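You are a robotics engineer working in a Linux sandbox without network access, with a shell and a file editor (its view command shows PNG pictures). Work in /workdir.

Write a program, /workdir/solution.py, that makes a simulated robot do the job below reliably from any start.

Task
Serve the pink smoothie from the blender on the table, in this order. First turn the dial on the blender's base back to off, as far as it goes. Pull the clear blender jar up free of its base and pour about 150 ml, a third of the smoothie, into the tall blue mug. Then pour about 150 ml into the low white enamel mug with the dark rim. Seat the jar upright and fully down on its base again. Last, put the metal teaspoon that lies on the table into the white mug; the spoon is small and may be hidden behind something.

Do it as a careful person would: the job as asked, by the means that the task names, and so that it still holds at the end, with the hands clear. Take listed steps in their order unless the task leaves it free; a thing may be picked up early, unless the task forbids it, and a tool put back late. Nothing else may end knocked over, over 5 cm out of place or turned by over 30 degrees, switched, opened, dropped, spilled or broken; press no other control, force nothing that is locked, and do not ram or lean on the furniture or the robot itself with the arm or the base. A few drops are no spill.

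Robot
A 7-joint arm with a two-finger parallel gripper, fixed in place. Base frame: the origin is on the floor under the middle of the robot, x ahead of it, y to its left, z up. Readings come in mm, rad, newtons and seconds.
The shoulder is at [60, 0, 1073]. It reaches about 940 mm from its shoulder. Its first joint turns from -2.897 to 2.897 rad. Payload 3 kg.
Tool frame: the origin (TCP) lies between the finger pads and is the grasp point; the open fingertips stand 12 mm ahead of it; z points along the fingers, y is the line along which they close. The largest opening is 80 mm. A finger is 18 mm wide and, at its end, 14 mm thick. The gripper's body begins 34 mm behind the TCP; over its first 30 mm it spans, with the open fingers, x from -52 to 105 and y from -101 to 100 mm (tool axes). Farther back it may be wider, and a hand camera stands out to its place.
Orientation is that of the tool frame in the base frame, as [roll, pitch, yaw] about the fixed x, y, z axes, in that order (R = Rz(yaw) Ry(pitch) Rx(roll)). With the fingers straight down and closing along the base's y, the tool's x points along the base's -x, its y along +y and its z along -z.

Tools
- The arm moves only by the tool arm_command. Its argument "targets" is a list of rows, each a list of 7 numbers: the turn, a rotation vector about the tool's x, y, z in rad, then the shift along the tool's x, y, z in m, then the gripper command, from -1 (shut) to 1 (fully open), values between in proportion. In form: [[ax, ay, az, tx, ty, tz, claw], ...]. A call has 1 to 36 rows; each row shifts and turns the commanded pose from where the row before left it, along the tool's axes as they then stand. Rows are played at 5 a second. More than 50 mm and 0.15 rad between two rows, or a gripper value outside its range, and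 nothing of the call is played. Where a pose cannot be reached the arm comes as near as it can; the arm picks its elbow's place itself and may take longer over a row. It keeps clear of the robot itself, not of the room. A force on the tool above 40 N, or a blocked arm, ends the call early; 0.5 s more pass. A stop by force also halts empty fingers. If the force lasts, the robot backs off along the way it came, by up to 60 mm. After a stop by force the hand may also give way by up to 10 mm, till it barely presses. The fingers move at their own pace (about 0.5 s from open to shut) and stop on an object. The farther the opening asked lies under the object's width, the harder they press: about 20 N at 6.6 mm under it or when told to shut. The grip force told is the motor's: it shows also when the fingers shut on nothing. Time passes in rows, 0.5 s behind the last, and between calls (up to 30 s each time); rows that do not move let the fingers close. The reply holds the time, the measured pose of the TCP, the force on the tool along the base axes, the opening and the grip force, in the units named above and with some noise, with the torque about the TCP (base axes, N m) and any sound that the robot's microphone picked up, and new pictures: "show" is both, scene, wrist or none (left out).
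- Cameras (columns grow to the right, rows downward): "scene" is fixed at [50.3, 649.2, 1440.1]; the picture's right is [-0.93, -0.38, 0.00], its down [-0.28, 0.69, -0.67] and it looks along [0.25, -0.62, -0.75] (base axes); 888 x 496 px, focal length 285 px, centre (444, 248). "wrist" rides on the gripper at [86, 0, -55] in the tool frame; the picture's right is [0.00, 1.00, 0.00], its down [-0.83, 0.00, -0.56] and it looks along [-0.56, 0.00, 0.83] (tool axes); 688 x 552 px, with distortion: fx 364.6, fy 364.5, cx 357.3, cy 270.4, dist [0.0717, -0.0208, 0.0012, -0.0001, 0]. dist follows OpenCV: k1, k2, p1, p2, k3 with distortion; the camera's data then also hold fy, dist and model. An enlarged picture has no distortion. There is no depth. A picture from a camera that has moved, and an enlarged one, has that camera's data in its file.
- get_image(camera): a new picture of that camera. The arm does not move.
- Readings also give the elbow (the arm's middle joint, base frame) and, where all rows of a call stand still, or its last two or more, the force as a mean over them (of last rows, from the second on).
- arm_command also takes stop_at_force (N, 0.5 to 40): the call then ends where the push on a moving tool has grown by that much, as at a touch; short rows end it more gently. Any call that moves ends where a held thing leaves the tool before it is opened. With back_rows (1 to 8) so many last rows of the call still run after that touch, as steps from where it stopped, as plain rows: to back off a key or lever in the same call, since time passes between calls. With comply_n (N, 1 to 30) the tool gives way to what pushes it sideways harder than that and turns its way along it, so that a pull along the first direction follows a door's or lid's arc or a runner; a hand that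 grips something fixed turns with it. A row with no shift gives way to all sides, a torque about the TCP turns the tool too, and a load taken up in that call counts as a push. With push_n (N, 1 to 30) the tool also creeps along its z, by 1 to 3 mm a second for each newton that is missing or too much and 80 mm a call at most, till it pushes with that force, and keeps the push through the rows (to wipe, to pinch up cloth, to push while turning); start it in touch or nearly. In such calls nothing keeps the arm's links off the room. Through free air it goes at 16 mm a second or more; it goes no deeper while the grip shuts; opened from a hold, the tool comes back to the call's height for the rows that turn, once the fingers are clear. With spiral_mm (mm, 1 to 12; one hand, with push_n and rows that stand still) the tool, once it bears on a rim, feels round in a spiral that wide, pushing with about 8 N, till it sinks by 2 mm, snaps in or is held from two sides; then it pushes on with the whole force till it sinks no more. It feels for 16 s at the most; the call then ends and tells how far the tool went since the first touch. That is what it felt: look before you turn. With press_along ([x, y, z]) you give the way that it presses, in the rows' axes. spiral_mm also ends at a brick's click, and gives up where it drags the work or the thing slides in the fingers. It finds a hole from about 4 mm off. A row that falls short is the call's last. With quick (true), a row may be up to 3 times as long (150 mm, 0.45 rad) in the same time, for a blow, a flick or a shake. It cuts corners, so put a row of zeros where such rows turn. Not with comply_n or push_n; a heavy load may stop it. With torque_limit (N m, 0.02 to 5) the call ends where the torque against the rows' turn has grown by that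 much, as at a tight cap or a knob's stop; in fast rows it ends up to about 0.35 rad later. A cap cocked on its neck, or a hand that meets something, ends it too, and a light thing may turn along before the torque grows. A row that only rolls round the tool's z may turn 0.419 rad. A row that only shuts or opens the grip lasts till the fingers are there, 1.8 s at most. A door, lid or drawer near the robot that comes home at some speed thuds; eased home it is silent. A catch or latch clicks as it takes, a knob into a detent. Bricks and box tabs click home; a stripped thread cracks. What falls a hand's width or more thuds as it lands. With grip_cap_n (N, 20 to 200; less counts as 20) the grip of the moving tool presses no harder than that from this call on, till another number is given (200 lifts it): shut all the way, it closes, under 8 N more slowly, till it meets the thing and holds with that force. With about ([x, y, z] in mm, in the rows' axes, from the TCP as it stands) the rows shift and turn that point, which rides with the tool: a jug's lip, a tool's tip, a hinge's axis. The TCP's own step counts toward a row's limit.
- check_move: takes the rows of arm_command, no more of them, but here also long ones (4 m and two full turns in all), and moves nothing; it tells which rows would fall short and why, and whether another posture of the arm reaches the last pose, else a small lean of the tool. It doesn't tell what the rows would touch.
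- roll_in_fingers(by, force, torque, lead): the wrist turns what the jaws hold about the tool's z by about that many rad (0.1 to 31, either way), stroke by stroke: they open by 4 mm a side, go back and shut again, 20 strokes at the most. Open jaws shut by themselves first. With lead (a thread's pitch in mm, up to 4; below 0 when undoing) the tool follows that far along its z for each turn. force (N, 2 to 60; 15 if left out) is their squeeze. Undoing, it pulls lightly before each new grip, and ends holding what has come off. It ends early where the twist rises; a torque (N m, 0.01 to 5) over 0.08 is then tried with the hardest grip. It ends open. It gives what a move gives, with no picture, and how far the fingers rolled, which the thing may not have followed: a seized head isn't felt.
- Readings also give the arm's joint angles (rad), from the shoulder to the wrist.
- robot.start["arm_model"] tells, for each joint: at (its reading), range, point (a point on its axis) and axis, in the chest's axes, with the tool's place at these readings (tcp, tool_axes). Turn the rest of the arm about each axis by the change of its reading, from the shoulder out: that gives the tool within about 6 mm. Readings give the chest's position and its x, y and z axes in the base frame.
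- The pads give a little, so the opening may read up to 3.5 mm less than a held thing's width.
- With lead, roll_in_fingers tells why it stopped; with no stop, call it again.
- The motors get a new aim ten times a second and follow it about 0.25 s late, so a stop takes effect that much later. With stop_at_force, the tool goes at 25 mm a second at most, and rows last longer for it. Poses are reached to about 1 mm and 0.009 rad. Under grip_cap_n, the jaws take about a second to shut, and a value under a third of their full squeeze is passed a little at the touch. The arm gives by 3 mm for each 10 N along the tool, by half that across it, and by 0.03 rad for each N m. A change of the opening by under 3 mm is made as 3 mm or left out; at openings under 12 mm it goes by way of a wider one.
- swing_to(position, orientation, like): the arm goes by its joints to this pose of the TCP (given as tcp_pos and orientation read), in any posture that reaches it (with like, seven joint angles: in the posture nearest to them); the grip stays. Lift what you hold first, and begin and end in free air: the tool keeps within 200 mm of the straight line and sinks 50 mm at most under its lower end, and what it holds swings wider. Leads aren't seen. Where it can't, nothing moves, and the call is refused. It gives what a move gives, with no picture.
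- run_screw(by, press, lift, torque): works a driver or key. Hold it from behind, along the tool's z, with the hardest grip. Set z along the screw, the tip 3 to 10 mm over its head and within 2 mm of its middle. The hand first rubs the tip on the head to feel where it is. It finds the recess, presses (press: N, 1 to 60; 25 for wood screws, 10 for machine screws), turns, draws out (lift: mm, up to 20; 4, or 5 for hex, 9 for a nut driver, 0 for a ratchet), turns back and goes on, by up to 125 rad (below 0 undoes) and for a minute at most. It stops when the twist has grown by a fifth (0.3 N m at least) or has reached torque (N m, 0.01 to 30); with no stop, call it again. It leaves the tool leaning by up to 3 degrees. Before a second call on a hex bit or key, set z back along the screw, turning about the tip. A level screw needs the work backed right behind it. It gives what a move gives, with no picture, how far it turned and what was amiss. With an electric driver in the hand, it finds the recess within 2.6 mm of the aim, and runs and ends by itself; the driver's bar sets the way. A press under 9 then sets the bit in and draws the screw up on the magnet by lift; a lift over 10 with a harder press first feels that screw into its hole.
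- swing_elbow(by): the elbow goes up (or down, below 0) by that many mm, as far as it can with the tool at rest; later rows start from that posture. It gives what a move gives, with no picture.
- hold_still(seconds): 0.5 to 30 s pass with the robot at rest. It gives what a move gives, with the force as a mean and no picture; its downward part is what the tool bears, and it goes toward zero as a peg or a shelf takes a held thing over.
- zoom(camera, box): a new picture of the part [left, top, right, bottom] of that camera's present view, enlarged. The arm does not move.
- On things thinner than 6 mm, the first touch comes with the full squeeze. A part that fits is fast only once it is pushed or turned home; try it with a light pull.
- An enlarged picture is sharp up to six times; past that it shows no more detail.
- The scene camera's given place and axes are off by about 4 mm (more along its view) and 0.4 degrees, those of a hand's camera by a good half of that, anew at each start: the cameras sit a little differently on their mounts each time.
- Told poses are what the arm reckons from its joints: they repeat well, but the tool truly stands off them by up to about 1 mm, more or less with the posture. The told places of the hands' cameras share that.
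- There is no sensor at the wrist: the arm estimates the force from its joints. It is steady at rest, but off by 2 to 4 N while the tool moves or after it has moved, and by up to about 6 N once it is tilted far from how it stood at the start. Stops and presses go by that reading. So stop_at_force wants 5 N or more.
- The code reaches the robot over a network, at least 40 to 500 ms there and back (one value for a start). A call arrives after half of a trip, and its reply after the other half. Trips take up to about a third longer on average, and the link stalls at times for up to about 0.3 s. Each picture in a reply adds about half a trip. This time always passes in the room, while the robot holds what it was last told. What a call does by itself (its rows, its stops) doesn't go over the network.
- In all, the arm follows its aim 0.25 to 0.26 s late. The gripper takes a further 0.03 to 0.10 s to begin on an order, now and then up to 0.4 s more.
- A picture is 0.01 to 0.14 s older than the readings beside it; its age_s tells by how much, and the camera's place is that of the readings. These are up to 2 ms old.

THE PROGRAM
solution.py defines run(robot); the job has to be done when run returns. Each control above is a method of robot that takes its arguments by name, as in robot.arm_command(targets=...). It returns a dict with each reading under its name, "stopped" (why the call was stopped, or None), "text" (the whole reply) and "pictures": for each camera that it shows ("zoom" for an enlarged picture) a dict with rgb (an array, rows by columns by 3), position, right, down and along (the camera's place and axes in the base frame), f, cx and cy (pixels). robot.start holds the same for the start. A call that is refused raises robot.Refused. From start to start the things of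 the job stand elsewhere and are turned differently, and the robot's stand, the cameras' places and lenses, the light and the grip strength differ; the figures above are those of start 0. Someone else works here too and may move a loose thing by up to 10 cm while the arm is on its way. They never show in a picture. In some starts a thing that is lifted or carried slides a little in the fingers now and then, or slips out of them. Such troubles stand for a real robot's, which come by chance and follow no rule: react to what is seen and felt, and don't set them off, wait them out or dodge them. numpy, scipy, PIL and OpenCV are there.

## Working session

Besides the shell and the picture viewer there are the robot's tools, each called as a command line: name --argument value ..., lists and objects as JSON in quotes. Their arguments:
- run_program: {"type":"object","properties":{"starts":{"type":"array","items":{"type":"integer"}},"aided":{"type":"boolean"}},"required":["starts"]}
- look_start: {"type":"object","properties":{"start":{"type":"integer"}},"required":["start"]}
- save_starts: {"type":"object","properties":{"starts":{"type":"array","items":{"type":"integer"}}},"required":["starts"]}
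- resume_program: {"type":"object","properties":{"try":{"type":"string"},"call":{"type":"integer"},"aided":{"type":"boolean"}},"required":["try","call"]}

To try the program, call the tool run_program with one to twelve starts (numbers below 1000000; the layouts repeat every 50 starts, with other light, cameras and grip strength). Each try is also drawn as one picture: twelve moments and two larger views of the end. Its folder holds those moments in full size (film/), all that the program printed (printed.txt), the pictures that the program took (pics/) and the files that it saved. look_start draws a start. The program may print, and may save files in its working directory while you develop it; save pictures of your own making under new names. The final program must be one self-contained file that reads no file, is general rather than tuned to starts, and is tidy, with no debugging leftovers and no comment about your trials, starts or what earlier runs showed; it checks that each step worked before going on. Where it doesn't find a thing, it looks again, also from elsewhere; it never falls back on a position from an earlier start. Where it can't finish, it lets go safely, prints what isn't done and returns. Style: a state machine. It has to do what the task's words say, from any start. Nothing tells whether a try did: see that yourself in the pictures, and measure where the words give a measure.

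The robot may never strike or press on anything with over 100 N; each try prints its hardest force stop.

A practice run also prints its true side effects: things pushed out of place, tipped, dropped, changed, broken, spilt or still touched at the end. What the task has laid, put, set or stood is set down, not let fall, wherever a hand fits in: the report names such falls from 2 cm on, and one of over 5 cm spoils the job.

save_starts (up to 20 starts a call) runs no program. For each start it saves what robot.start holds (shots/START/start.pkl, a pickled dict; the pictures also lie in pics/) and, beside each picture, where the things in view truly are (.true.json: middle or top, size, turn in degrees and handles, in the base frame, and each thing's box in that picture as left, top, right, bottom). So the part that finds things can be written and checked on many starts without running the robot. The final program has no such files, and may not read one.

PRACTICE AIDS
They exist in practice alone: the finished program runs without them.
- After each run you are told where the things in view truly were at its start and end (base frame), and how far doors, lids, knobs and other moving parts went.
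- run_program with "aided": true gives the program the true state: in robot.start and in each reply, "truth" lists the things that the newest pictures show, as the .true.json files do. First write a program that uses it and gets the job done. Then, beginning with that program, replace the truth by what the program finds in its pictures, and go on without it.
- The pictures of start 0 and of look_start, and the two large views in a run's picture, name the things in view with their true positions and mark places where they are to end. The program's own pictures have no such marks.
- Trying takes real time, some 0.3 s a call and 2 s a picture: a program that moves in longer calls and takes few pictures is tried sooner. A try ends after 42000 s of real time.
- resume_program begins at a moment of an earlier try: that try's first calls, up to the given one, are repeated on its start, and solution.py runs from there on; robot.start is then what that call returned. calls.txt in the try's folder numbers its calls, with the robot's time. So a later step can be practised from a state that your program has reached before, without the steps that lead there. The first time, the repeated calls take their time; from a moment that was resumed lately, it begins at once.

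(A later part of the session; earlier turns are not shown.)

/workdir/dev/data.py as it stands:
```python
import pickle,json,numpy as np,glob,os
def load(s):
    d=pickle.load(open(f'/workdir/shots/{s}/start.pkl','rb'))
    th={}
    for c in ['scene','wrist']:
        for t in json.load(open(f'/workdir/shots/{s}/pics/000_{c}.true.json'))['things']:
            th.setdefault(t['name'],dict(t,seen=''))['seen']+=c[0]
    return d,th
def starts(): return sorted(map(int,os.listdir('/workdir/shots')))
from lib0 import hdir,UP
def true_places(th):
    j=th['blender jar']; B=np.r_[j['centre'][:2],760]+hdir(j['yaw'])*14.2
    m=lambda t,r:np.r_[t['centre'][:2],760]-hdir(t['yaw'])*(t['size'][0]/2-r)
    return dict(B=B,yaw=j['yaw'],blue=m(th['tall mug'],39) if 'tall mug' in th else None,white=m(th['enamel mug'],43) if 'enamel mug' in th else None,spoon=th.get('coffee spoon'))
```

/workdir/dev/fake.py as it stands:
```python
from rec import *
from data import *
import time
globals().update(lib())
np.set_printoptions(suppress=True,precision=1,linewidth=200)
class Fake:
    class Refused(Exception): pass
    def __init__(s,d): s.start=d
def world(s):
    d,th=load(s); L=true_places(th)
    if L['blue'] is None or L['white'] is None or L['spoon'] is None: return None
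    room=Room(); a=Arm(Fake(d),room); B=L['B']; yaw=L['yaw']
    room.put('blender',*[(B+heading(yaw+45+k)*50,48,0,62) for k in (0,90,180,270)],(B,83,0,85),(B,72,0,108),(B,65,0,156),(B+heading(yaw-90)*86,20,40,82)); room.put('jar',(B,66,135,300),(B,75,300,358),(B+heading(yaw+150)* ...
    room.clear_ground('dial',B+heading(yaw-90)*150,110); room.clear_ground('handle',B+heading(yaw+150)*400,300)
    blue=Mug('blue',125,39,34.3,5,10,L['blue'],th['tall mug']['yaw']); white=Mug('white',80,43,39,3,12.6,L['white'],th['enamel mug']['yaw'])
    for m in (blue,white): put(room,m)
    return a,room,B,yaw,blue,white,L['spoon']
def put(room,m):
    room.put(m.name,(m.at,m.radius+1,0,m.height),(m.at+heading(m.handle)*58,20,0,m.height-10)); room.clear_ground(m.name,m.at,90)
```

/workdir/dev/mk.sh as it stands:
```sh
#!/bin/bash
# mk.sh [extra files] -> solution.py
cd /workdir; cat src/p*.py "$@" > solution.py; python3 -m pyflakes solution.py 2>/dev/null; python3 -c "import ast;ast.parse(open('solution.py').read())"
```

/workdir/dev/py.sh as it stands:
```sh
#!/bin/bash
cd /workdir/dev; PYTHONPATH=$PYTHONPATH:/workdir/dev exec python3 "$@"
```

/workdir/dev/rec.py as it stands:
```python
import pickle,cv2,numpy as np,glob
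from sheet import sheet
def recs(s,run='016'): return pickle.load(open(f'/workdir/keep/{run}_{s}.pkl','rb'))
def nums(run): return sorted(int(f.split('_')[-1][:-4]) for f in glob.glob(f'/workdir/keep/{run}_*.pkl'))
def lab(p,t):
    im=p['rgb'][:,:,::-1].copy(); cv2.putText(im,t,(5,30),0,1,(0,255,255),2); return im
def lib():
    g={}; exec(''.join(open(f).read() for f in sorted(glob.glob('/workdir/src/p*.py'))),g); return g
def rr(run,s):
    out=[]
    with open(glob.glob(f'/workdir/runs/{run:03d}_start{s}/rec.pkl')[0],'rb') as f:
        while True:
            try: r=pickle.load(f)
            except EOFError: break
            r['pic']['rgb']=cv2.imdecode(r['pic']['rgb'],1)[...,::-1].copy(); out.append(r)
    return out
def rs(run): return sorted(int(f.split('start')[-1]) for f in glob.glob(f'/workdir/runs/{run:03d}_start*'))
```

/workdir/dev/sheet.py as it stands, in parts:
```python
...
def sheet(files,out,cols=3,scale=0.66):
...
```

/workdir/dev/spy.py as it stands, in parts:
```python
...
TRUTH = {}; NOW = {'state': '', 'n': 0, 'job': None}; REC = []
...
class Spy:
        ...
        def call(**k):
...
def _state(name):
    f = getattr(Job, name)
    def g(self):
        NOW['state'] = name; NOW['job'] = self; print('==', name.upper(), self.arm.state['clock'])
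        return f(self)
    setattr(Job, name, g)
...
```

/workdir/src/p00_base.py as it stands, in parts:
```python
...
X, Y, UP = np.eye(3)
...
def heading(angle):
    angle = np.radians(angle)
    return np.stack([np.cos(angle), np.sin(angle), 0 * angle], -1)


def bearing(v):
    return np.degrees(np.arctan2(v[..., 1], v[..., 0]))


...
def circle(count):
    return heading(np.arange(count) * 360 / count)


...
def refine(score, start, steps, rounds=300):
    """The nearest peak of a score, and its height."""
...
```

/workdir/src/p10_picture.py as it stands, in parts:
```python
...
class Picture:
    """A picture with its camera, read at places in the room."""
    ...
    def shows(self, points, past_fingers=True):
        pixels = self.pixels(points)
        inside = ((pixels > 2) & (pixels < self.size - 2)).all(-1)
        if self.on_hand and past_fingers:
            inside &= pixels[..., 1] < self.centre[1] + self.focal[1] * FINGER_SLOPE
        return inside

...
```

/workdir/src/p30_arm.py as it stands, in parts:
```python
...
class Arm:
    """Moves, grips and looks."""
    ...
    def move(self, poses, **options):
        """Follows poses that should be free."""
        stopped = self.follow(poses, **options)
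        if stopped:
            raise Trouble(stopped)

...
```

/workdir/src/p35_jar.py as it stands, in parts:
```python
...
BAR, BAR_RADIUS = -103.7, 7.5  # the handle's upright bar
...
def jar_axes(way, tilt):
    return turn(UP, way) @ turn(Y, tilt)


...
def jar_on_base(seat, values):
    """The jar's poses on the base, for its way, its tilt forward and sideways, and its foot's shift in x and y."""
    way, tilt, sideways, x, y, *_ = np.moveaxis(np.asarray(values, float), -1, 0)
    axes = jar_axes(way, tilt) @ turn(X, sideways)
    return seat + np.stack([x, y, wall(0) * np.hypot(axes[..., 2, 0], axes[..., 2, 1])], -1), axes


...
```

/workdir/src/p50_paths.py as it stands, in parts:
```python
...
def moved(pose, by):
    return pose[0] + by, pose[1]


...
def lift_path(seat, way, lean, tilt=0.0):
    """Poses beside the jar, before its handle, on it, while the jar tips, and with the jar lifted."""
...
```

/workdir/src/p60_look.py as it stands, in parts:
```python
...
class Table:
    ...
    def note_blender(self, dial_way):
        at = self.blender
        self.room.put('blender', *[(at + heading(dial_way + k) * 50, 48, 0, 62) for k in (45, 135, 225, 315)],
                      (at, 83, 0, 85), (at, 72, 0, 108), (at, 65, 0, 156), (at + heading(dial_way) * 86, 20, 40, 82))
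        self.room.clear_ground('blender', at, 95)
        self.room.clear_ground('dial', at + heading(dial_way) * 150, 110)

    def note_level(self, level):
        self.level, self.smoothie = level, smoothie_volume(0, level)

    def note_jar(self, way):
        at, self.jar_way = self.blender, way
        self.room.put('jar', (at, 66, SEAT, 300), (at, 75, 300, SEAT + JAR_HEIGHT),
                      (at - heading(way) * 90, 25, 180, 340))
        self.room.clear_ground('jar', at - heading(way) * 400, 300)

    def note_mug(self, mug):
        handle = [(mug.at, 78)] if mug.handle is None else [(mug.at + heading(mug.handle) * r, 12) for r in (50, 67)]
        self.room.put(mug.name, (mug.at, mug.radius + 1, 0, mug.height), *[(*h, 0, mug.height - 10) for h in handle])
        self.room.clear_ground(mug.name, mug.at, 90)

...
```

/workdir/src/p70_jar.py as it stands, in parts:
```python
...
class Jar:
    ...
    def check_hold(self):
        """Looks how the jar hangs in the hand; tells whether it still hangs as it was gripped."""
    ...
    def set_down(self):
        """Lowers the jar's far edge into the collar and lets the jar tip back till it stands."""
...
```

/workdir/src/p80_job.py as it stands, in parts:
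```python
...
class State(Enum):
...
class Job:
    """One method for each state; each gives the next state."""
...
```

```bash
cd /workdir; cat dev/jar0.py | head -50; grep -h "blender jar" -A3 shots/7030/pics/000_scene.true.json | head -5; python3 -c "
import json
for t in json.load(open('shots/7030/pics/000_scene.true.json')):
    if 'blender' in t['name']: print(t)
" 2>&1 | head; grep '> check_hold' runs/028_start*/log.txt | head -3 | cut -c1-400
```

```text
def ring(r,z,n,s): return [(r*np.cos(a),r*np.sin(a),z,s) for a in np.arange(n)*2*np.pi/n]
JAR=np.array(ring(38,12,8,14)+[(0,0,58,60),(0,0,105,64),(0,0,150,67)]+ring(56,190,10,13)+ring(68,217,16,7))
def jar_frame(az,tilt): return rot(UP,np.radians(az))@rot([0,1,0],np.radians(tilt))
LIP=np.array([73,0,223.])
def interp(keys,step=25,turn=.09):
    out=[np.array(keys[0],float)]
    for k in keys[1:]:
        k=np.array(k,float); d=k-out[-1]; n=int(max(np.linalg.norm(d[:3])/step,np.radians(np.abs(d[3:]).max())/turn))+1
        out+=list(np.linspace(out[-1],k,n+1)[1:])
    return out
class Hold:
    def __init__(s,beta,zg,z0=1):
        s.R=frame([np.cos(np.radians(beta)),0,np.sin(np.radians(beta))],UP); s.p=np.array([-103,0,zg-895.])-s.R[:,2]*z0
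    def tool(s,k):
        J=jar_frame(k[3],k[4]); o=k[:3]-J@LIP
        return o+J@s.p,J@s.R
    def spheres(s,k):
        J=jar_frame(k[3],k[4]); return k[:3]+(JAR[:,:3]-LIP)@J.T
def lipkey(o,az,tilt): return np.r_[o+jar_frame(az,tilt)@LIP,az,tilt]
def simulate(a,H,q,keys):
    q=q[None]; g=1e9; sl=9; jg=1e9
    for k in interp(keys):
        q,ok=a.K.solve(q,*H.tool(k),steps=8)
        if not ok[0]: return None
        g=min(g,a.gap(q)[0]); sl=min(sl,a.K.slack(q)[0]); jg=min(jg,gaps(H.spheres(k),JAR[:,3],a.cyl))
    return round(g),round(jg),round(sl,2),q[0].round(2)
{"time_s": 0.0, "things": [{"name": "blender dial", "centre": [502.0, 463.0, 821.0], "handles": [[503.0, 457.0, 821.0]], "moves": "turns", "axis": [-0.14, 0.99, -0.09], "pivot": [501.0, 472.0, 820.0], "now": 60.0, "shut_open": [0.0, 60.0], "box": [398, 235, 410, 246]}, {"name": "blender jar", "centre": [476.0, 548.0, 1006.0], "size": [177.0, 148.0, 223.0], "yaw": 8.0, "tilt": 0, "foot_top_z": [895.0, 1118.0], "handles": [[394.0, 589.0, 1022.0]], "box": [356, 142, 412, 214]}, {"name": "tall mug", "centre": [338.0, 379.0, 823.0], "size": [117.0, 78.0, 125.0], "yaw": -24.0, "tilt": 0, "foot_top_z": [760.0, 885.0], "handles": [[385.0, 358.0, 831.0]], "box": [336, 240, 375, 284]}, {"name": "enamel mug", "centre": [299.0, 642.0, 800.0], "size": [118.0, 86.0, 80.0], "yaw": -37.0, "tilt": 0, "foot_top_z": [760.0, 840.0], "handles": [[344.0, 607.0, 811.0]], "box": [326, 208, 357, 238]}, {"name": "coffee spoon", "centre": [454.0, 361.0, 767.0], "size": [140.0, 29.0, 14.0], "yaw": 105.0, "tilt": 0, "foot_top_z": [760.0, 774.0], "handles": [[459.0, 342.0, 767.0]], "box": [386, 260, 405, 288]}]}
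Traceback (most recent call last):
  File "<string>", line 4, in <module>
    if 'blender' in t['name']: print(t)
                    ~^^^^^^^^
TypeError: string indices must be integers, not 'str'
runs/028_start2006/log.txt:   > check_hold (np.True_, array([126.4,  -0.5,  -2.4,  -0.9,   0.4,  -0.1]), array([623.7, 391.1, 203.5, -22.4,  18.2]), {'centre': [513.0, 431.0, 1090.0], 'yaw': 10.0, 'tilt': 17, 'handles': [[439.0, 468.0, 1132.0]]})
runs/028_start2006/log.txt:   > check_hold (np.True_, array([127.2,  -0.1,  -1.8,  -0.8,   0.3,  -0.2]), array([324.7, 286.3, 110. , -46.6,  58.9]), {'centre': [225.0, 387.0, 983.0], 'yaw': 2.0, 'tilt': 59, 'handles': [[207.0, 415.0, 1070.0]]})
runs/028_start2006/log.txt:   > check_hold (np.True_, array([126.4,   0.4,  -3. ,  -0.8,   0.1,   0.1]), array([292.3, 243.2,  97.8, -48.7,  67.3]), {'centre': [196.0, 341.0, 960.0], 'yaw': 9.0, 'tilt': 67, 'handles': [[187.0, 362.0, 1051.0]]})
```

```bash
cd /workdir; cat > dev/truejar.py <<'E'


def true_pose():
    j = TRUTH['blender jar']; c, h = np.array(j['centre']), np.array(j['handles'][0])
    C, H = np.array([-12.3, -7.1, 111.5]), np.array([-103.7, 0, 127.])
    def miss(v):
        A = jar_axes(v[0], v[1]); return -np.linalg.norm(A @ (H - C) - (h - c)) ** 2 - 0.5 * (abs(v[1]) - j['tilt']) ** 2
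    v = max((refine(miss, [bearing(c - h) + 4, t], [3, 3]) for t in (-10, 10)), key=lambda f: f[1])[0]
    A = jar_axes(*v); return (c - A @ C + h - A @ H) / 2, A, v
def tell(job, tag=''):
    job.arm.call('get_image', camera='wrist')
    foot, A, v = true_pose(); jar = job.jar; w = heading(job.table.jar_way)
    base = np.r_[TRUE_B[0][:2], 895.]
    def edges(foot, A): return ' '.join('(%.0f,%.0f)' % ((foot + A[:, 0] * s - base) @ w, (foot + A[:, 0] * s - base)[2]) for s in (49.5, -49.5)) + ' y%.0f' % ((foot - base) @ np.cross(UP, w))
    at, facing = job.arm.pose; f, ax = jar.in_hand
    pinch = (at + facing[:, 2] * 3 - foot) @ A
    lean = np.degrees(np.arcsin(facing[2, 2]))
    print('   > TRUE %s tilt %.1f far/near %s | pinch h%.1f d%.1f rel %.1f lean %.1f | model %s' % (tag, v[1], edges(foot, A), pinch[2], BAR - pinch[0], lean + v[1], lean, edges(at + facing @ f, facing @ ax)))
TRUE_B = []
E
cat > dev/res7030.py <<'E'


def run(robot):
    sys.stdout = open('log.txt', 'w', buffering=1)
    for st in State:
        if st is not State.END: _state(st.name.lower())
    spy = Spy(robot); now = spy.start
    spy.start = pickle.load(open('/workdir/shots/7030/start.pkl', 'rb'))
    job = Job(spy); job.arm.state = now; job.arm.opening = 0; NOW['job'] = job
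    with open('/workdir/runs/040_start7030/rec.pkl', 'rb') as f:
        while True:
            r = pickle.load(f)
            if r['n'] == 85: break
    t, jar = job.table, job.jar
    job.arm.mount_errors = [r['mount']] * 5
    t.blender = r['blender']; t.note_blender(-82); t.note_level(62); t.note_jar(337.8)
    for m in t.mugs: m.at, m.handle, m.served = r['mugs'][m.name]; t.note_mug(m)
    jar.stands = np.array([337.8, 0, -0.2, 0.6, -1.5, 0]); jar.seat = jar_on_base(jar.base, jar.stands)[0]
    jar.lean = 16; jar.gripped = True; jar.seated = False; jar.trail = [jar.stance]; job.room.put('jar')
    TRUE_B.append(np.array([490., 550.]))
    print('seat', jar.seat)
    try: play(job)
    except Exception: traceback.print_exc(file=sys.stdout)
E
cat > tmp/t1.py <<'E'
_follow = Arm.follow
def _f(self, *a, **k):
    r = _follow(self, *a, **k); tell(NOW['job']); return r
Arm.follow = _f
def play(job):
    job.jar.check_hold(); tell(job)
    try: job.jar.set_down()
    except Trouble as e: print(e)
    job.arm.call('zoom', camera='scene', box=[340, 160, 460, 250])
E
grep "pour_room\|rows5" runs/040_start7030/log.txt | head -3; dev/py.sh - <<'E'
from fake import *
for r in rr(40,7030):
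    if r['n'] in (80,85,87,91): print(r['n'],np.degrees(np.arcsin(r['pose'][1][2,2])),r['blender'],r['mount'])
E
dev/mk.sh dev/spy.py dev/truejar.py dev/res7030.py tmp/t1.py
```

```text
   > pour_room ('blue', np.float64(45.05871400031856), '')
   > pour_room ('white', np.float64(45.058727660333716), '')
  #78 arm_command t136.9 real286 cpu0.4 rows5 p[ 355.1  604.8 1018.7] F[1.7 1.3 0.5] w44.4
80 16.088411378018673 [489.7 550.4 760. ] [ 1.8 -1.1  0.3]
85 34.93675454235348 [489.7 550.4 760. ] [ 1.8 -1.1  0.3]
87 20.209089049632027 [489.7 550.4 760. ] [ 1.8 -1.1  0.3]
91 22.211182868125043 [489.7 550.4 760. ] [ 1.8 -1.1  0.3]
```

resume_program --try "040_start7030" --call 84 --aided true

```text
start 7030: the program ran to its end; ended at 164 s after 13 calls; force stops 0; side effects: blender jar is still touched; picture: runs/043_start7030/film.png
truly, at the start (base frame, mm): blender dial middle [502.0, 463.0, 821.0], turned to 60.0 degrees (shut 0.0, open 60.0); blender jar middle [476.0, 548.0, 1006.0], turned 8.0 degrees; tall mug middle [338.0, 379.0, 823.0], turned -24.0 degrees; enamel mug middle [299.0, 642.0, 800.0], turned -37.0 degrees; coffee spoon middle [454.0, 361.0, 767.0], turned 105.0 degrees
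truly, at the end (base frame, mm): blender dial middle [517.0, 457.0, 821.0], turned to 0.0 degrees (shut 0.0, open 60.0); blender jar middle [491.0, 542.0, 1025.0], turned 5.0 degrees; tall mug middle [336.0, 385.0, 823.0], turned -18.0 degrees; enamel mug middle [299.0, 642.0, 800.0], turned -37.0 degrees; blender seat top [504.0, 543.0, 895.0], turned 9.0 degrees; coffee spoon middle [454.0, 361.0, 767.0], turned 105.0 degrees; cordless blender middle [504.0, 543.0, 838.0], turned 9.0 degrees; white cap middle [685.0, 765.0, 1029.0], turned 20.0 degrees; blender lid middle [485.0, 760.0, 777.0], turned 0.0 degrees; lid middle [765.0, 565.0, 988.0], turned 50.0 degrees; gallon jug middle [680.0, 777.0, 891.0], turned 20.0 degrees; clear bag middle [665.0, 475.0, 808.0]; napkin ring middle [639.0, 475.0, 777.0], turned 0.0 degrees; vinegar bottle middle [765.0, 565.0, 876.0], turned 50.0 degrees; napkin ring middle [691.0, 475.0, 777.0], turned 0.0 degrees
truly, parts that move: blender dial turns from 0 (shut) to 60 (open) degrees: 60 at the start, -0 to 60 on the way, 0 at the end
```

```bash
cd /workdir; cat > dev/cl.sh <<'E'
#!/bin/bash
sed -e 's/np.float64(\([-0-9]*\.[0-9]\)[0-9]*)/\1/g' -e 's/array(\(\[[^]]*\]\))/\1/g' -e 's/,  */, /g' -e 's/\[  */[/g' -e "s/, {'centre.*//" -e 's/ real[0-9]* cpu[0-9.]*//' -e 's/the force on the tool changed.*/force/' | grep -v ' get_image \| zoom \| swing_to ' | cut -c1-${1:-190}
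E
chmod +x dev/cl.sh; dev/cl.sh < runs/042_start7030/log.txt
```

```text
bash: runs/042_start7030/log.txt: No such file or directory
```

```bash
cd /workdir; dev/cl.sh < runs/043_start7030/log.txt; for f in runs/0{31,39,40}_*/log.txt; do echo $(echo $f | sed 's/.*start//;s/.log.txt//') $(grep -A2 '== LIFT_JAR' $f | head -3 | grep -o 'F\[.*\] w[0-9.]*' | tr -s ' ') $(grep -m1 '> check_hold' $f | dev/cl.sh | cut -c19-70); done
```

```text
seat [490.3 548.9 895.2]
   > check_hold (np.False_, [142.2, 1.3, 0.1, -4. , 0.6, 0. ], [604.3, 492.3, 226.9, -22.7, 2.6]
   > TRUE  tilt 2.1 far/near (90,90) (-8,94) y-5 | pinch h144.7 d-3.8 rel 37.0 lean 34.9 | model (95,92) (-4,96) y-6
  #3 arm_command t153.3 rows4 p[441.3  574.4 1151.7] F[1.5  1.2 -8.7] w16.0
   > TRUE  tilt 16.5 far/near (51,77) (-44,105) y2 | pinch h144.7 d-3.8 rel 37.1 lean 20.6 | model (55,77) (-39,106) y-2
   > check_hold (np.False_, [142.8, -0.1, 1.6, -3.9, 1. , -0. ], [618.9, 494.3, 212.4, -22.4, 16.5]
  #6 arm_command t156.3 rows5 p[433.5  578.2 1101.4] F[2.9  1.6 -7.2] w16.0
   > TRUE  tilt 17.9 far/near (38,24) (-56,54) y3 | pinch h144.4 d-3.7 rel 36.8 lean 18.9 | model (40,24) (-54,55) y-1
  #8 arm_command t159.1 rows1 p[436.4  577.5 1082. ] F[2.1 -1.2 -9.5] w16.0
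   > TRUE  tilt 18.1 far/near (40,5) (-54,36) y3 | pinch h143.9 d-3.9 rel 37.0 lean 18.9 | model (43,5) (-51,36) y-2
  #10 arm_command t161.9 rows4 p[417.8  584.3 1069.6] F[4.3 -0.9 -0.9] w16.0 STOP stopped in row 3: force
   > TRUE  tilt 9.2 far/near (47,10) (-50,26) y0 | pinch h143.5 d-3.5 rel 31.7 lean 22.5 | model (35,-1) (-61,24) y4
the jar does not stand as expected
3003 F[-6.6 2.4 -3.5] w16.0 F[ -1.1 -0.5 -13.9] w16.0 p.True_, [126. , -2.1, -1.8, -0.1, -0.1, 0.2], [621.
3007 F[ 1.2 2.5 -5.8] w16.0 F[ 0. -0.1 -12.4] w16.0 p.True_, [126.2, -1.4, -0.3, -0.9, 0.1, -0.1], [442.
3015 F[-7.1 2.5 0.1] w16.0 F[-0.4 -0.8 -8.9] w16.0 p.True_, [125.4, -1.7, -1.8, -0.8, 0.1, 0.1], [623.5
4005 F[-9.7 6.6 2.1] w15.8 F[-3. 5.1 -6.3] w15.8 p.True_, [126.2, -2.5, -2. , 0.6, -0.3, 0.1], [621.9
4008 F[-5.7 2.8 -2.5] w16.1 F[-0.7 1. -9.3] w16.1 p.True_, [126.2, -1.7, -1. , -0.3, 0.1, -0. ], [620.
4016 F[6.3 6.5 0.8] w16.0 F[ 2.4 -0.8 -8.7] w16.0 p.True_, [126.6, -1.5, -1.7, -0.6, -0.4, 0.2], [394.
4018 F[2. 5.5 1.6] w15.9 F[ 0.1 0.2 -7.9] w15.9 p.True_, [125. , -1.2, -2. , -0.7, 0. , -0.1], [393.
4020 F[-7.9 2.2 0.5] w15.9 F[ -3.2 -1.8 -10.2] w15.9 p.True_, [126.2, -0.6, -1.8, -0.5, 0.3, -0. ], [624.
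4021 F[-6. 1.8 0. ] w16.0 F[-1.4 -0.8 -6.5] w16.0 p.True_, [126.7, -1.3, -1.3, -0.4, 0.1, -0.2], [623.
4026 F[-6.4 1.4 -1. ] w16.0 F[-1.4 -0.4 -9.6] w16.0 p.True_, [125.6, -1.8, -1. , -0.5, -0.2, -0. ], [623
4027 F[-3.9 3.7 0.3] w16.1 F[-0.1 -1.8 -9.4] w16.1 p.True_, [126.1, -1.6, -1. , -0.9, -0.4, 0.3], [622.
4033 F[-5.9 0.6 -4. ] w15.9 F[ -0.2 -1.5 -10.5] w15.9 p.True_, [126.3, -1.4, -2. , -0.8, 0.2, 0.1], [621.3
6001 F[-3.9 3.6 -1.5] w16.0 F[ 1.6 1.2 -9.7] w16.0 p.True_, [126.5, -1.5, -2.1, -0.6, -0.4, 0.1], [622.
6002 F[-8.6 2.3 -3.6] w15.9 F[ -4.8 -2.2 -10.9] w15.9 p.True_, [126.6, -0.7, -1.3, -0.8, 0. , 0.1], [621.8
6004 F[-9.4 3. -8.3] w16.1 F[ -3.6 -0.6 -16.8] w16.1 p.True_, [126. , -1.3, -1.1, -0.4, -0.3, 0. ], [622.
6009 F[-12.4 1.7 -4.6] w16.0 F[ -5.4 -2. -14.2] w16.0 p.True_, [126.7, -1.5, -1.6, -1.3, -0.1, 0.2], [622.
6011 F[ 2.7 12.9 -1. ] w16.0 F[ 2.1 3.7 -6.5] w16.0 p.True_, [126.9, -1.6, -2. , -0.9, 0.3, -0.3], [441.
6012 F[4.9 9.2 1.2] w15.9 F[ 2.8 2.1 -9.8] w15.9 p.True_, [126.3, -0.9, -1.5, -0.3, 0. , -0.1], [394.
6013 F[-0.7 9.9 0.4] w16.0 F[-3.6 1.9 -7.2] w16.0 p.True_, [126.4, -1. , -3.1, -0.7, -0.3, 0. ], [443.
6019 F[-5.8 2.9 -6. ] w16.0 F[ -0.7 -0.5 -12.8] w16.0 p.True_, [127. , -0.7, -2.8, -1.4, 0.4, -0.3], [619.
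6022 F[-5.9 1.7 -1.5] w16.1 F[ -0.4 0.2 -10.4] w16.1 p.True_, [126.7, -1.4, -1.8, -0.7, -0.2, -0. ], [620
6025 F[-3.4 1.6 -2.1] w16.1 F[ 3.9 -0.7 -11.4] w16.1 p.True_, [126.4, -1.6, -1.3, -1.1, -0.1, 0. ], [623.
6029 F[-3.4 -0.7 -1.3] w16.0 F[ 2.5 -1.5 -8.2] w16.0 p.True_, [125.6, -1.5, -1.4, -1.2, 0.1, 0. ], [622.5
6035 F[-4.3 5.3 -4. ] w16.0 F[ 0.7 3.1 -10.7] w16.0 p.True_, [126.4, -1.5, -1.2, -0.9, -0.1, -0.1], [623
7000 F[-5.9 1.9 0.5] w16.1 F[-0.1 -1.1 -7.8] w16.1 p.True_, [126.1, -0. , -3.7, -0.6, -0.2, 0.1], [621.
7006 F[-7.5 4.7 -1.1] w15.9 F[-0.7 0.2 -9.6] w15.9 p.True_, [126.2, -0.8, -3.8, -0.8, -0.1, 0. ], [622.
7010 F[-7.5 3.3 -4.6] w16.0 F[ 0.8 1. -11.7] w16.0 p.True_, [126.3, 0.3, -4.2, -2.6, -0.5, -0.3], [622.
7014 F[ 1.3 10.2 -0.8] w16.0 F[-1.8 6. -9.5] w16.0 p.True_, [125.4, -0.9, -2.4, -0.6, -0.1, 0.1], [441.
7017 F[-7.2 0.2 2.4] w16.0 F[ 0. -1.8 -4.5] w16.0 p.True_, [126. , -0.7, -3.7, -1.2, 0.1, 0.1], [622.6
7023 F[-5.7 -3.5 -2.6] w16.0 F[-2.3 -2. -7. ] w16.0 p.True_, [126.2, -0.9, -2.9, -0.8, 0.1, -0.1], [622.
7024 F[-7. 2.3 -2.9] w16.1 F[ -1.1 1.4 -11.3] w16.1 p.True_, [125.6, -1.2, -1.5, 0.1, -0.3, -0.1], [623.
7028
7030 F[-6.5 5.6 -8.9] w15.1 F[ 1.6 0.9 -9.4] w16.2 p.False_, [143.3, -1.9, 3.3, -3.1, 0.5, 0.1], [601.5
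7031 F[-7.2 1.4 2.5] w16.0 F[-2.2 -0.5 -6.8] w16.0 p.True_, [125.8, -1.2, -2.8, -0.1, 0.2, -0.1], [624.
7032 F[-2.3 5.3 -1.4] w16.0 F[ 1.1 4.1 -10. ] w16.0 p.True_, [125.5, -1. , -1.6, -1. , 0.1, 0.3], [623.
7034 F[-5.1 3.2 -3.4] w16.0 F[ 1.7 -1.8 -11.2] w16.0 p.True_, [125.8, -0.6, -3.2, -0.6, -0.4, 0.3], [622.
```

```bash
cd /workdir/dev; cat > h39.py <<'E'
from fake import *
ims=[]
for run in (40,39):
  for s in rs(run):
    for r in rr(run,s):
        if r['state']!='pour': continue
        p=Picture(r['pic'],mount_error=r['mount']); ring=r['blender']+UP*156+circle(40)*58
        if p.shows(ring,False).mean()>0.7 and ((ring-p.eye)@p.axes[:,2]>0).all(): ims.append(lab(r['pic'],f"{s}#{r['n']}"))
print(len(ims))
sheet(ims[:9],'../tmp/a.jpg',3,0.65)
E
./py.sh h39.py
```

```text
20
```

View /workdir/tmp/a.jpg

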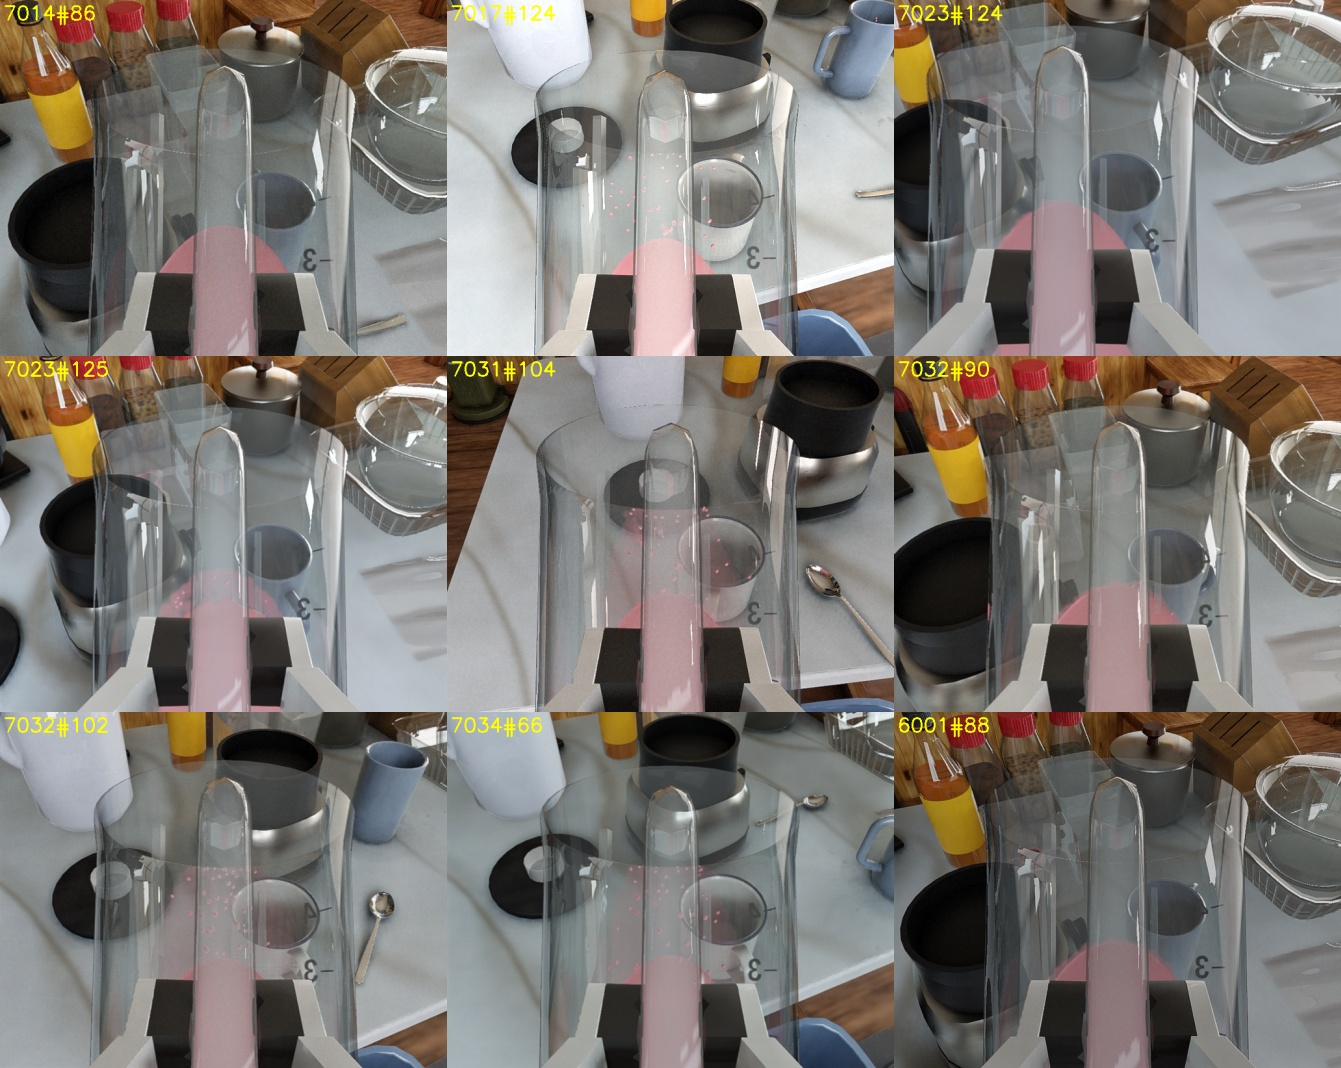

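```bash
cd /workdir; for s in 7023 7030 7000 7031; do grep -B3 -A3 -m1 '== LIFT_JAR' runs/040_start$s/log.txt | dev/cl.sh; done; dev/py.sh - <<'E'
from fake import *
for s in rs(40):
    R=[r for r in rr(40,s) if r['state']=='lift_jar']
    if R: r=R[0]; print(s,r['n'],'lean %.1f'%np.degrees(np.arcsin(r['pose'][1][2,2])), (r['pose'][0]-r['blender']), 'roll %.1f'%np.degrees(np.arcsin(r['pose'][1][2,1])))
E
cat > tmp/t2.py <<'E'
def play(job):
    jar, arm = job.jar, job.arm
    print(arm.state['joint angles'], arm.state.get('finger_force'))
    tell(job)
    way, tilt = jar.stands[:2]; at, facing = arm.pose
    first, *path = lift_path(jar.seat, way, np.degrees(np.arcsin(facing[2, 2])), max(tilt, 0))[2:]
    *tipping, lifted = (moved(pose, at - first[0]) for pose in path)
    arm.move(tipping, speed=25, spin=12); print(arm.state['text']); print('goal', tipping[-1][0], np.degrees(np.arcsin(tipping[-1][1][2, 2])))
    tell(job); arm.call('get_image', camera='scene'); print(TRUTH.get('cordless blender'), TRUTH.get('blender dial'))
    arm.call('hold_still', seconds=1); tell(job)
    arm.move([lifted], speed=30); print(arm.state['text']); tell(job); arm.call('get_image', camera='scene'); print(TRUTH.get('cordless blender'), TRUTH.get('blender dial'))
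E
dev/mk.sh dev/spy.py dev/truejar.py dev/res7030.py tmp/t2.py
```

```text
   > look ([337.8, 0.2, -0. , -1.1, -1.9, -1.2]
  #118 arm_command t180.2 rows1 p[394.   588.4 1019.3] F[0.4 -3.   1.5] w44.5
  #119 arm_command t181.6 rows2 p[393.9  588.5 1019.3] F[0.5 -3.   1.6] w15.7
== LIFT_JAR 181.6
  #120 arm_command t185.4 rows16 p[436.6  572.1 1064.3] F[-5.7 -3.5 -2.6] w16.0
  #121 arm_command t189.0 rows11 p[438.1  569.7 1128.4] F[-2.3 -2.  -7. ] w16.0
   > look ([337.8, -0. , -0.2, 0.6, -1.5, -0. ]
  #81 arm_command t141.6 rows1 p[394.2  588.5 1019.1] F[4.8 0.8 0.8] w44.4
  #82 arm_command t143.0 rows2 p[394.   588.9 1018.8] F[4.9  1.4 -0.2] w15.8
== LIFT_JAR 143.0
  #83 arm_command t146.9 rows16 p[432.8  573.7 1058.8] F[-6.5  5.6 -8.9] w15.1
  #84 arm_command t150.1 rows12 p[438.   569.9 1133.7] F[1.6  0.9 -9.4] w16.2
   > look ([337.5, -0. , -0.1, 0.2, -3. , -2.9]
  #83 arm_command t133.9 rows1 p[393.1  538.4 1019.4] F[1.5 0.3 2.8] w44.4
  #84 arm_command t135.1 rows2 p[393.3  538.5 1019.5] F[1.4 0.1 2.9] w15.8
== LIFT_JAR 135.1
  #85 arm_command t138.9 rows16 p[436.3  521.2 1063.8] F[-5.9  1.9  0.5] w16.1
  #86 arm_command t141.7 rows11 p[437.2  520.2 1130. ] F[-0.1 -1.1 -7.8] w16.1
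   > look ([337.2, -0.1, 0.2, 1. , -2.5, -0.3]
  #83 arm_command t151.6 rows1 p[395.7  487.7 1019. ] F[0.2 -0.7  2. ] w43.9
  #84 arm_command t152.8 rows2 p[395.7  487.7 1019. ] F[0.6 -0.4  2.1] w15.8
== LIFT_JAR 152.8
  #85 arm_command t156.8 rows16 p[437.4  470.6 1064.1] F[-7.2  1.4  2.5] w16.0
  #86 arm_command t159.6 rows11 p[440.9  469.1 1128.7] F[-2.2 -0.5 -6.8] w16.0
7000 87 lean 31.7 [-51.6  18.9 370. ] roll -0.2
7006 51 lean 31.9 [-51.3  18.8 368.4] roll -0.1
7010 87 lean 31.7 [-52.3  23.9 368.2] roll -0.1
7014 83 lean 30.8 [ 19.1  51.1 367.8] roll 0.0
7017 84 lean 31.8 [-49.5  20.9 368.4] roll 0.1
7023 122 lean 31.4 [-52.9  18.5 368.4] roll 0.1
7024 105 lean 31.2 [-51.9  21.2 366.8] roll -0.1
7030 85 lean 34.9 [-51.7  19.5 373.7] roll -0.3
7031 87 lean 31.3 [-49.7  19.2 368.7] roll -0.1
7032 87 lean 31.0 [-50.4  21.7 367.3] roll 0.2
7034 49 lean 30.9 [-51.3  20.8 369. ] roll 0.2
```

resume_program --try "040_start7030" --call 82 --aided true

```text
start 7030: the program ran to its end; ended at 155 s after 9 calls; force stops 0; side effects: blender jar is still touched; picture: runs/044_start7030/film.png
truly, at the start (base frame, mm): blender dial middle [502.0, 463.0, 821.0], turned to 60.0 degrees (shut 0.0, open 60.0); blender jar middle [476.0, 548.0, 1006.0], turned 8.0 degrees; tall mug middle [338.0, 379.0, 823.0], turned -24.0 degrees; enamel mug middle [299.0, 642.0, 800.0], turned -37.0 degrees; coffee spoon middle [454.0, 361.0, 767.0], turned 105.0 degrees
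truly, at the end (base frame, mm): blender dial middle [504.0, 462.0, 821.0], turned to 0.0 degrees (shut 0.0, open 60.0); blender jar middle [520.0, 527.0, 1081.0], turned 7.0 degrees; tall mug middle [336.0, 385.0, 823.0], turned -18.0 degrees; enamel mug middle [299.0, 642.0, 800.0], turned -37.0 degrees; blender seat top [491.0, 549.0, 895.0], turned 8.0 degrees; coffee spoon middle [454.0, 361.0, 767.0], turned 105.0 degrees; cordless blender middle [491.0, 549.0, 838.0], turned 8.0 degrees; white cap middle [685.0, 765.0, 1029.0], turned 20.0 degrees; lid middle [765.0, 565.0, 988.0], turned 50.0 degrees; gallon jug middle [680.0, 777.0, 891.0], turned 20.0 degrees; clear bag middle [665.0, 475.0, 808.0]; blender lid middle [485.0, 760.0, 777.0], turned 0.0 degrees; napkin ring middle [639.0, 475.0, 777.0], turned 0.0 degrees; vinegar bottle middle [765.0, 565.0, 876.0], turned 50.0 degrees; napkin ring middle [691.0, 475.0, 777.0], turned 0.0 degrees
truly, parts that move: blender dial turns from 0 (shut) to 60 (open) degrees: 60 at the start, -0 to 60 on the way, 0 at the end
```

```bash
cd /workdir; d=$(ls -d runs/*_start7030 | tail -1); echo $d; dev/cl.sh 400 < $d/log.txt
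```

```text
runs/044_start7030
seat [490.3 548.9 895.2]
[1.189, 0.845, 0.276, 1.525, -1.798, 2.046, -0.853] 25.4
   > TRUE  tilt 0.3 far/near (49,-1) (-50,-0) y-0 | pinch h124.8 d-2.8 rel 16.3 lean 16.1 | model (-52,-65) (-132,-7) y-0
  #2 arm_command t147.7 rows16 p[432.7  574.1 1058.6] F[-6.5  5.8 -9.1] w15.3
clock: 147.7
tcp_pos: [432.7, 574.1, 1058.6]
orientation: [0.009, -1.113, 2.754]
wrist_force: [-6.5, 5.8, -9.1]
ft_torque: [1.06, 1.96, -0.21]
grip_width: 15.3
finger_force: 25.9
joint angles: [1.189, 0.796, 0.169, 1.585, -1.922, 2.053, -0.878]
elbow: [152.9, 267.1, 1236.0]
joints allow a turn about the tool's z of: [3.316, -2.793]
chest position: [0.0, 0.3, 1073.0]
chest axes: [[1.0, 0.0, 0.0001], [0.0, 1.0, -0.0003], [-0.0001, 0.0003, 1.0]]
goal [439.4  570.6 1064. ] 30.42099
   > TRUE  tilt 4.1 far/near (70,11) (-29,18) y-0 | pinch h143.9 d-13.3 rel 30.3 lean 26.2 | model (22,-13) (-67,30) y0
{'name': 'cordless blender', 'centre': [499.0, 546.0, 846.0], 'size': [168.0, 168.0, 156.0], 'yaw': 8.0, 'tilt': 6, 'foot_top_z': [757.0, 936.0]} {'name': 'blender dial', 'centre': [509.0, 460.0, 825.0], 'handles': [[510.0, 454.0, 825.0]], 'moves': 'turns', 'axis': [-0.15, 0.99, -0.04], 'pivot': [508.0, 469.0, 824.0], 'now': 0.0, 'shut_open': [0.0, 60.0]}
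  #5 hold_still t150.2 rows0 p[433.   574.  1058.7] F[-6.8  6.7 -8.8] w15.3
   > TRUE  tilt 4.1 far/near (70,11) (-29,18) y-0 | pinch h144.1 d-13.6 rel 30.3 lean 26.2 | model (22,-13) (-67,30) y0
  #7 arm_command t154.0 rows12 p[438.2  570.1 1134.4] F[3.2  0.7 -9.6] w15.8
clock: 154.0
tcp_pos: [438.2, 570.1, 1134.4]
orientation: [-0.005, -0.965, 2.761]
wrist_force: [3.2, 0.7, -9.6]
ft_torque: [0.41, 0.28, -0.04]
grip_width: 15.8
finger_force: 24.7
joint angles: [1.199, 0.702, 0.117, 1.632, -2.046, 2.091, -0.965]
elbow: [148.0, 251.9, 1262.1]
joints allow a turn about the tool's z of: [3.142, -2.618]
chest position: [0.3, 0.2, 1073.0]
chest axes: [[1.0, 0.0, -0.0002], [0.0, 1.0, -0.0002], [0.0002, 0.0002, 1.0]]
   > TRUE  tilt 13.7 far/near (70,63) (-26,87) y-2 | pinch h143.6 d8.8 rel 48.4 lean 34.7 | model (54,77) (-41,106) y-0
{'name': 'cordless blender', 'centre': [491.0, 549.0, 838.0], 'size': [168.0, 168.0, 156.0], 'yaw': 8.0, 'tilt': 0, 'foot_top_z': [760.0, 916.0]} {'name': 'blender dial', 'centre': [504.0, 462.0, 821.0], 'handles': [[505.0, 456.0, 821.0]], 'moves': 'turns', 'axis': [-0.14, 0.99, -0.09], 'pivot': [502.0, 471.0, 820.0], 'now': 0.0, 'shut_open': [0.0, 60.0]}
```

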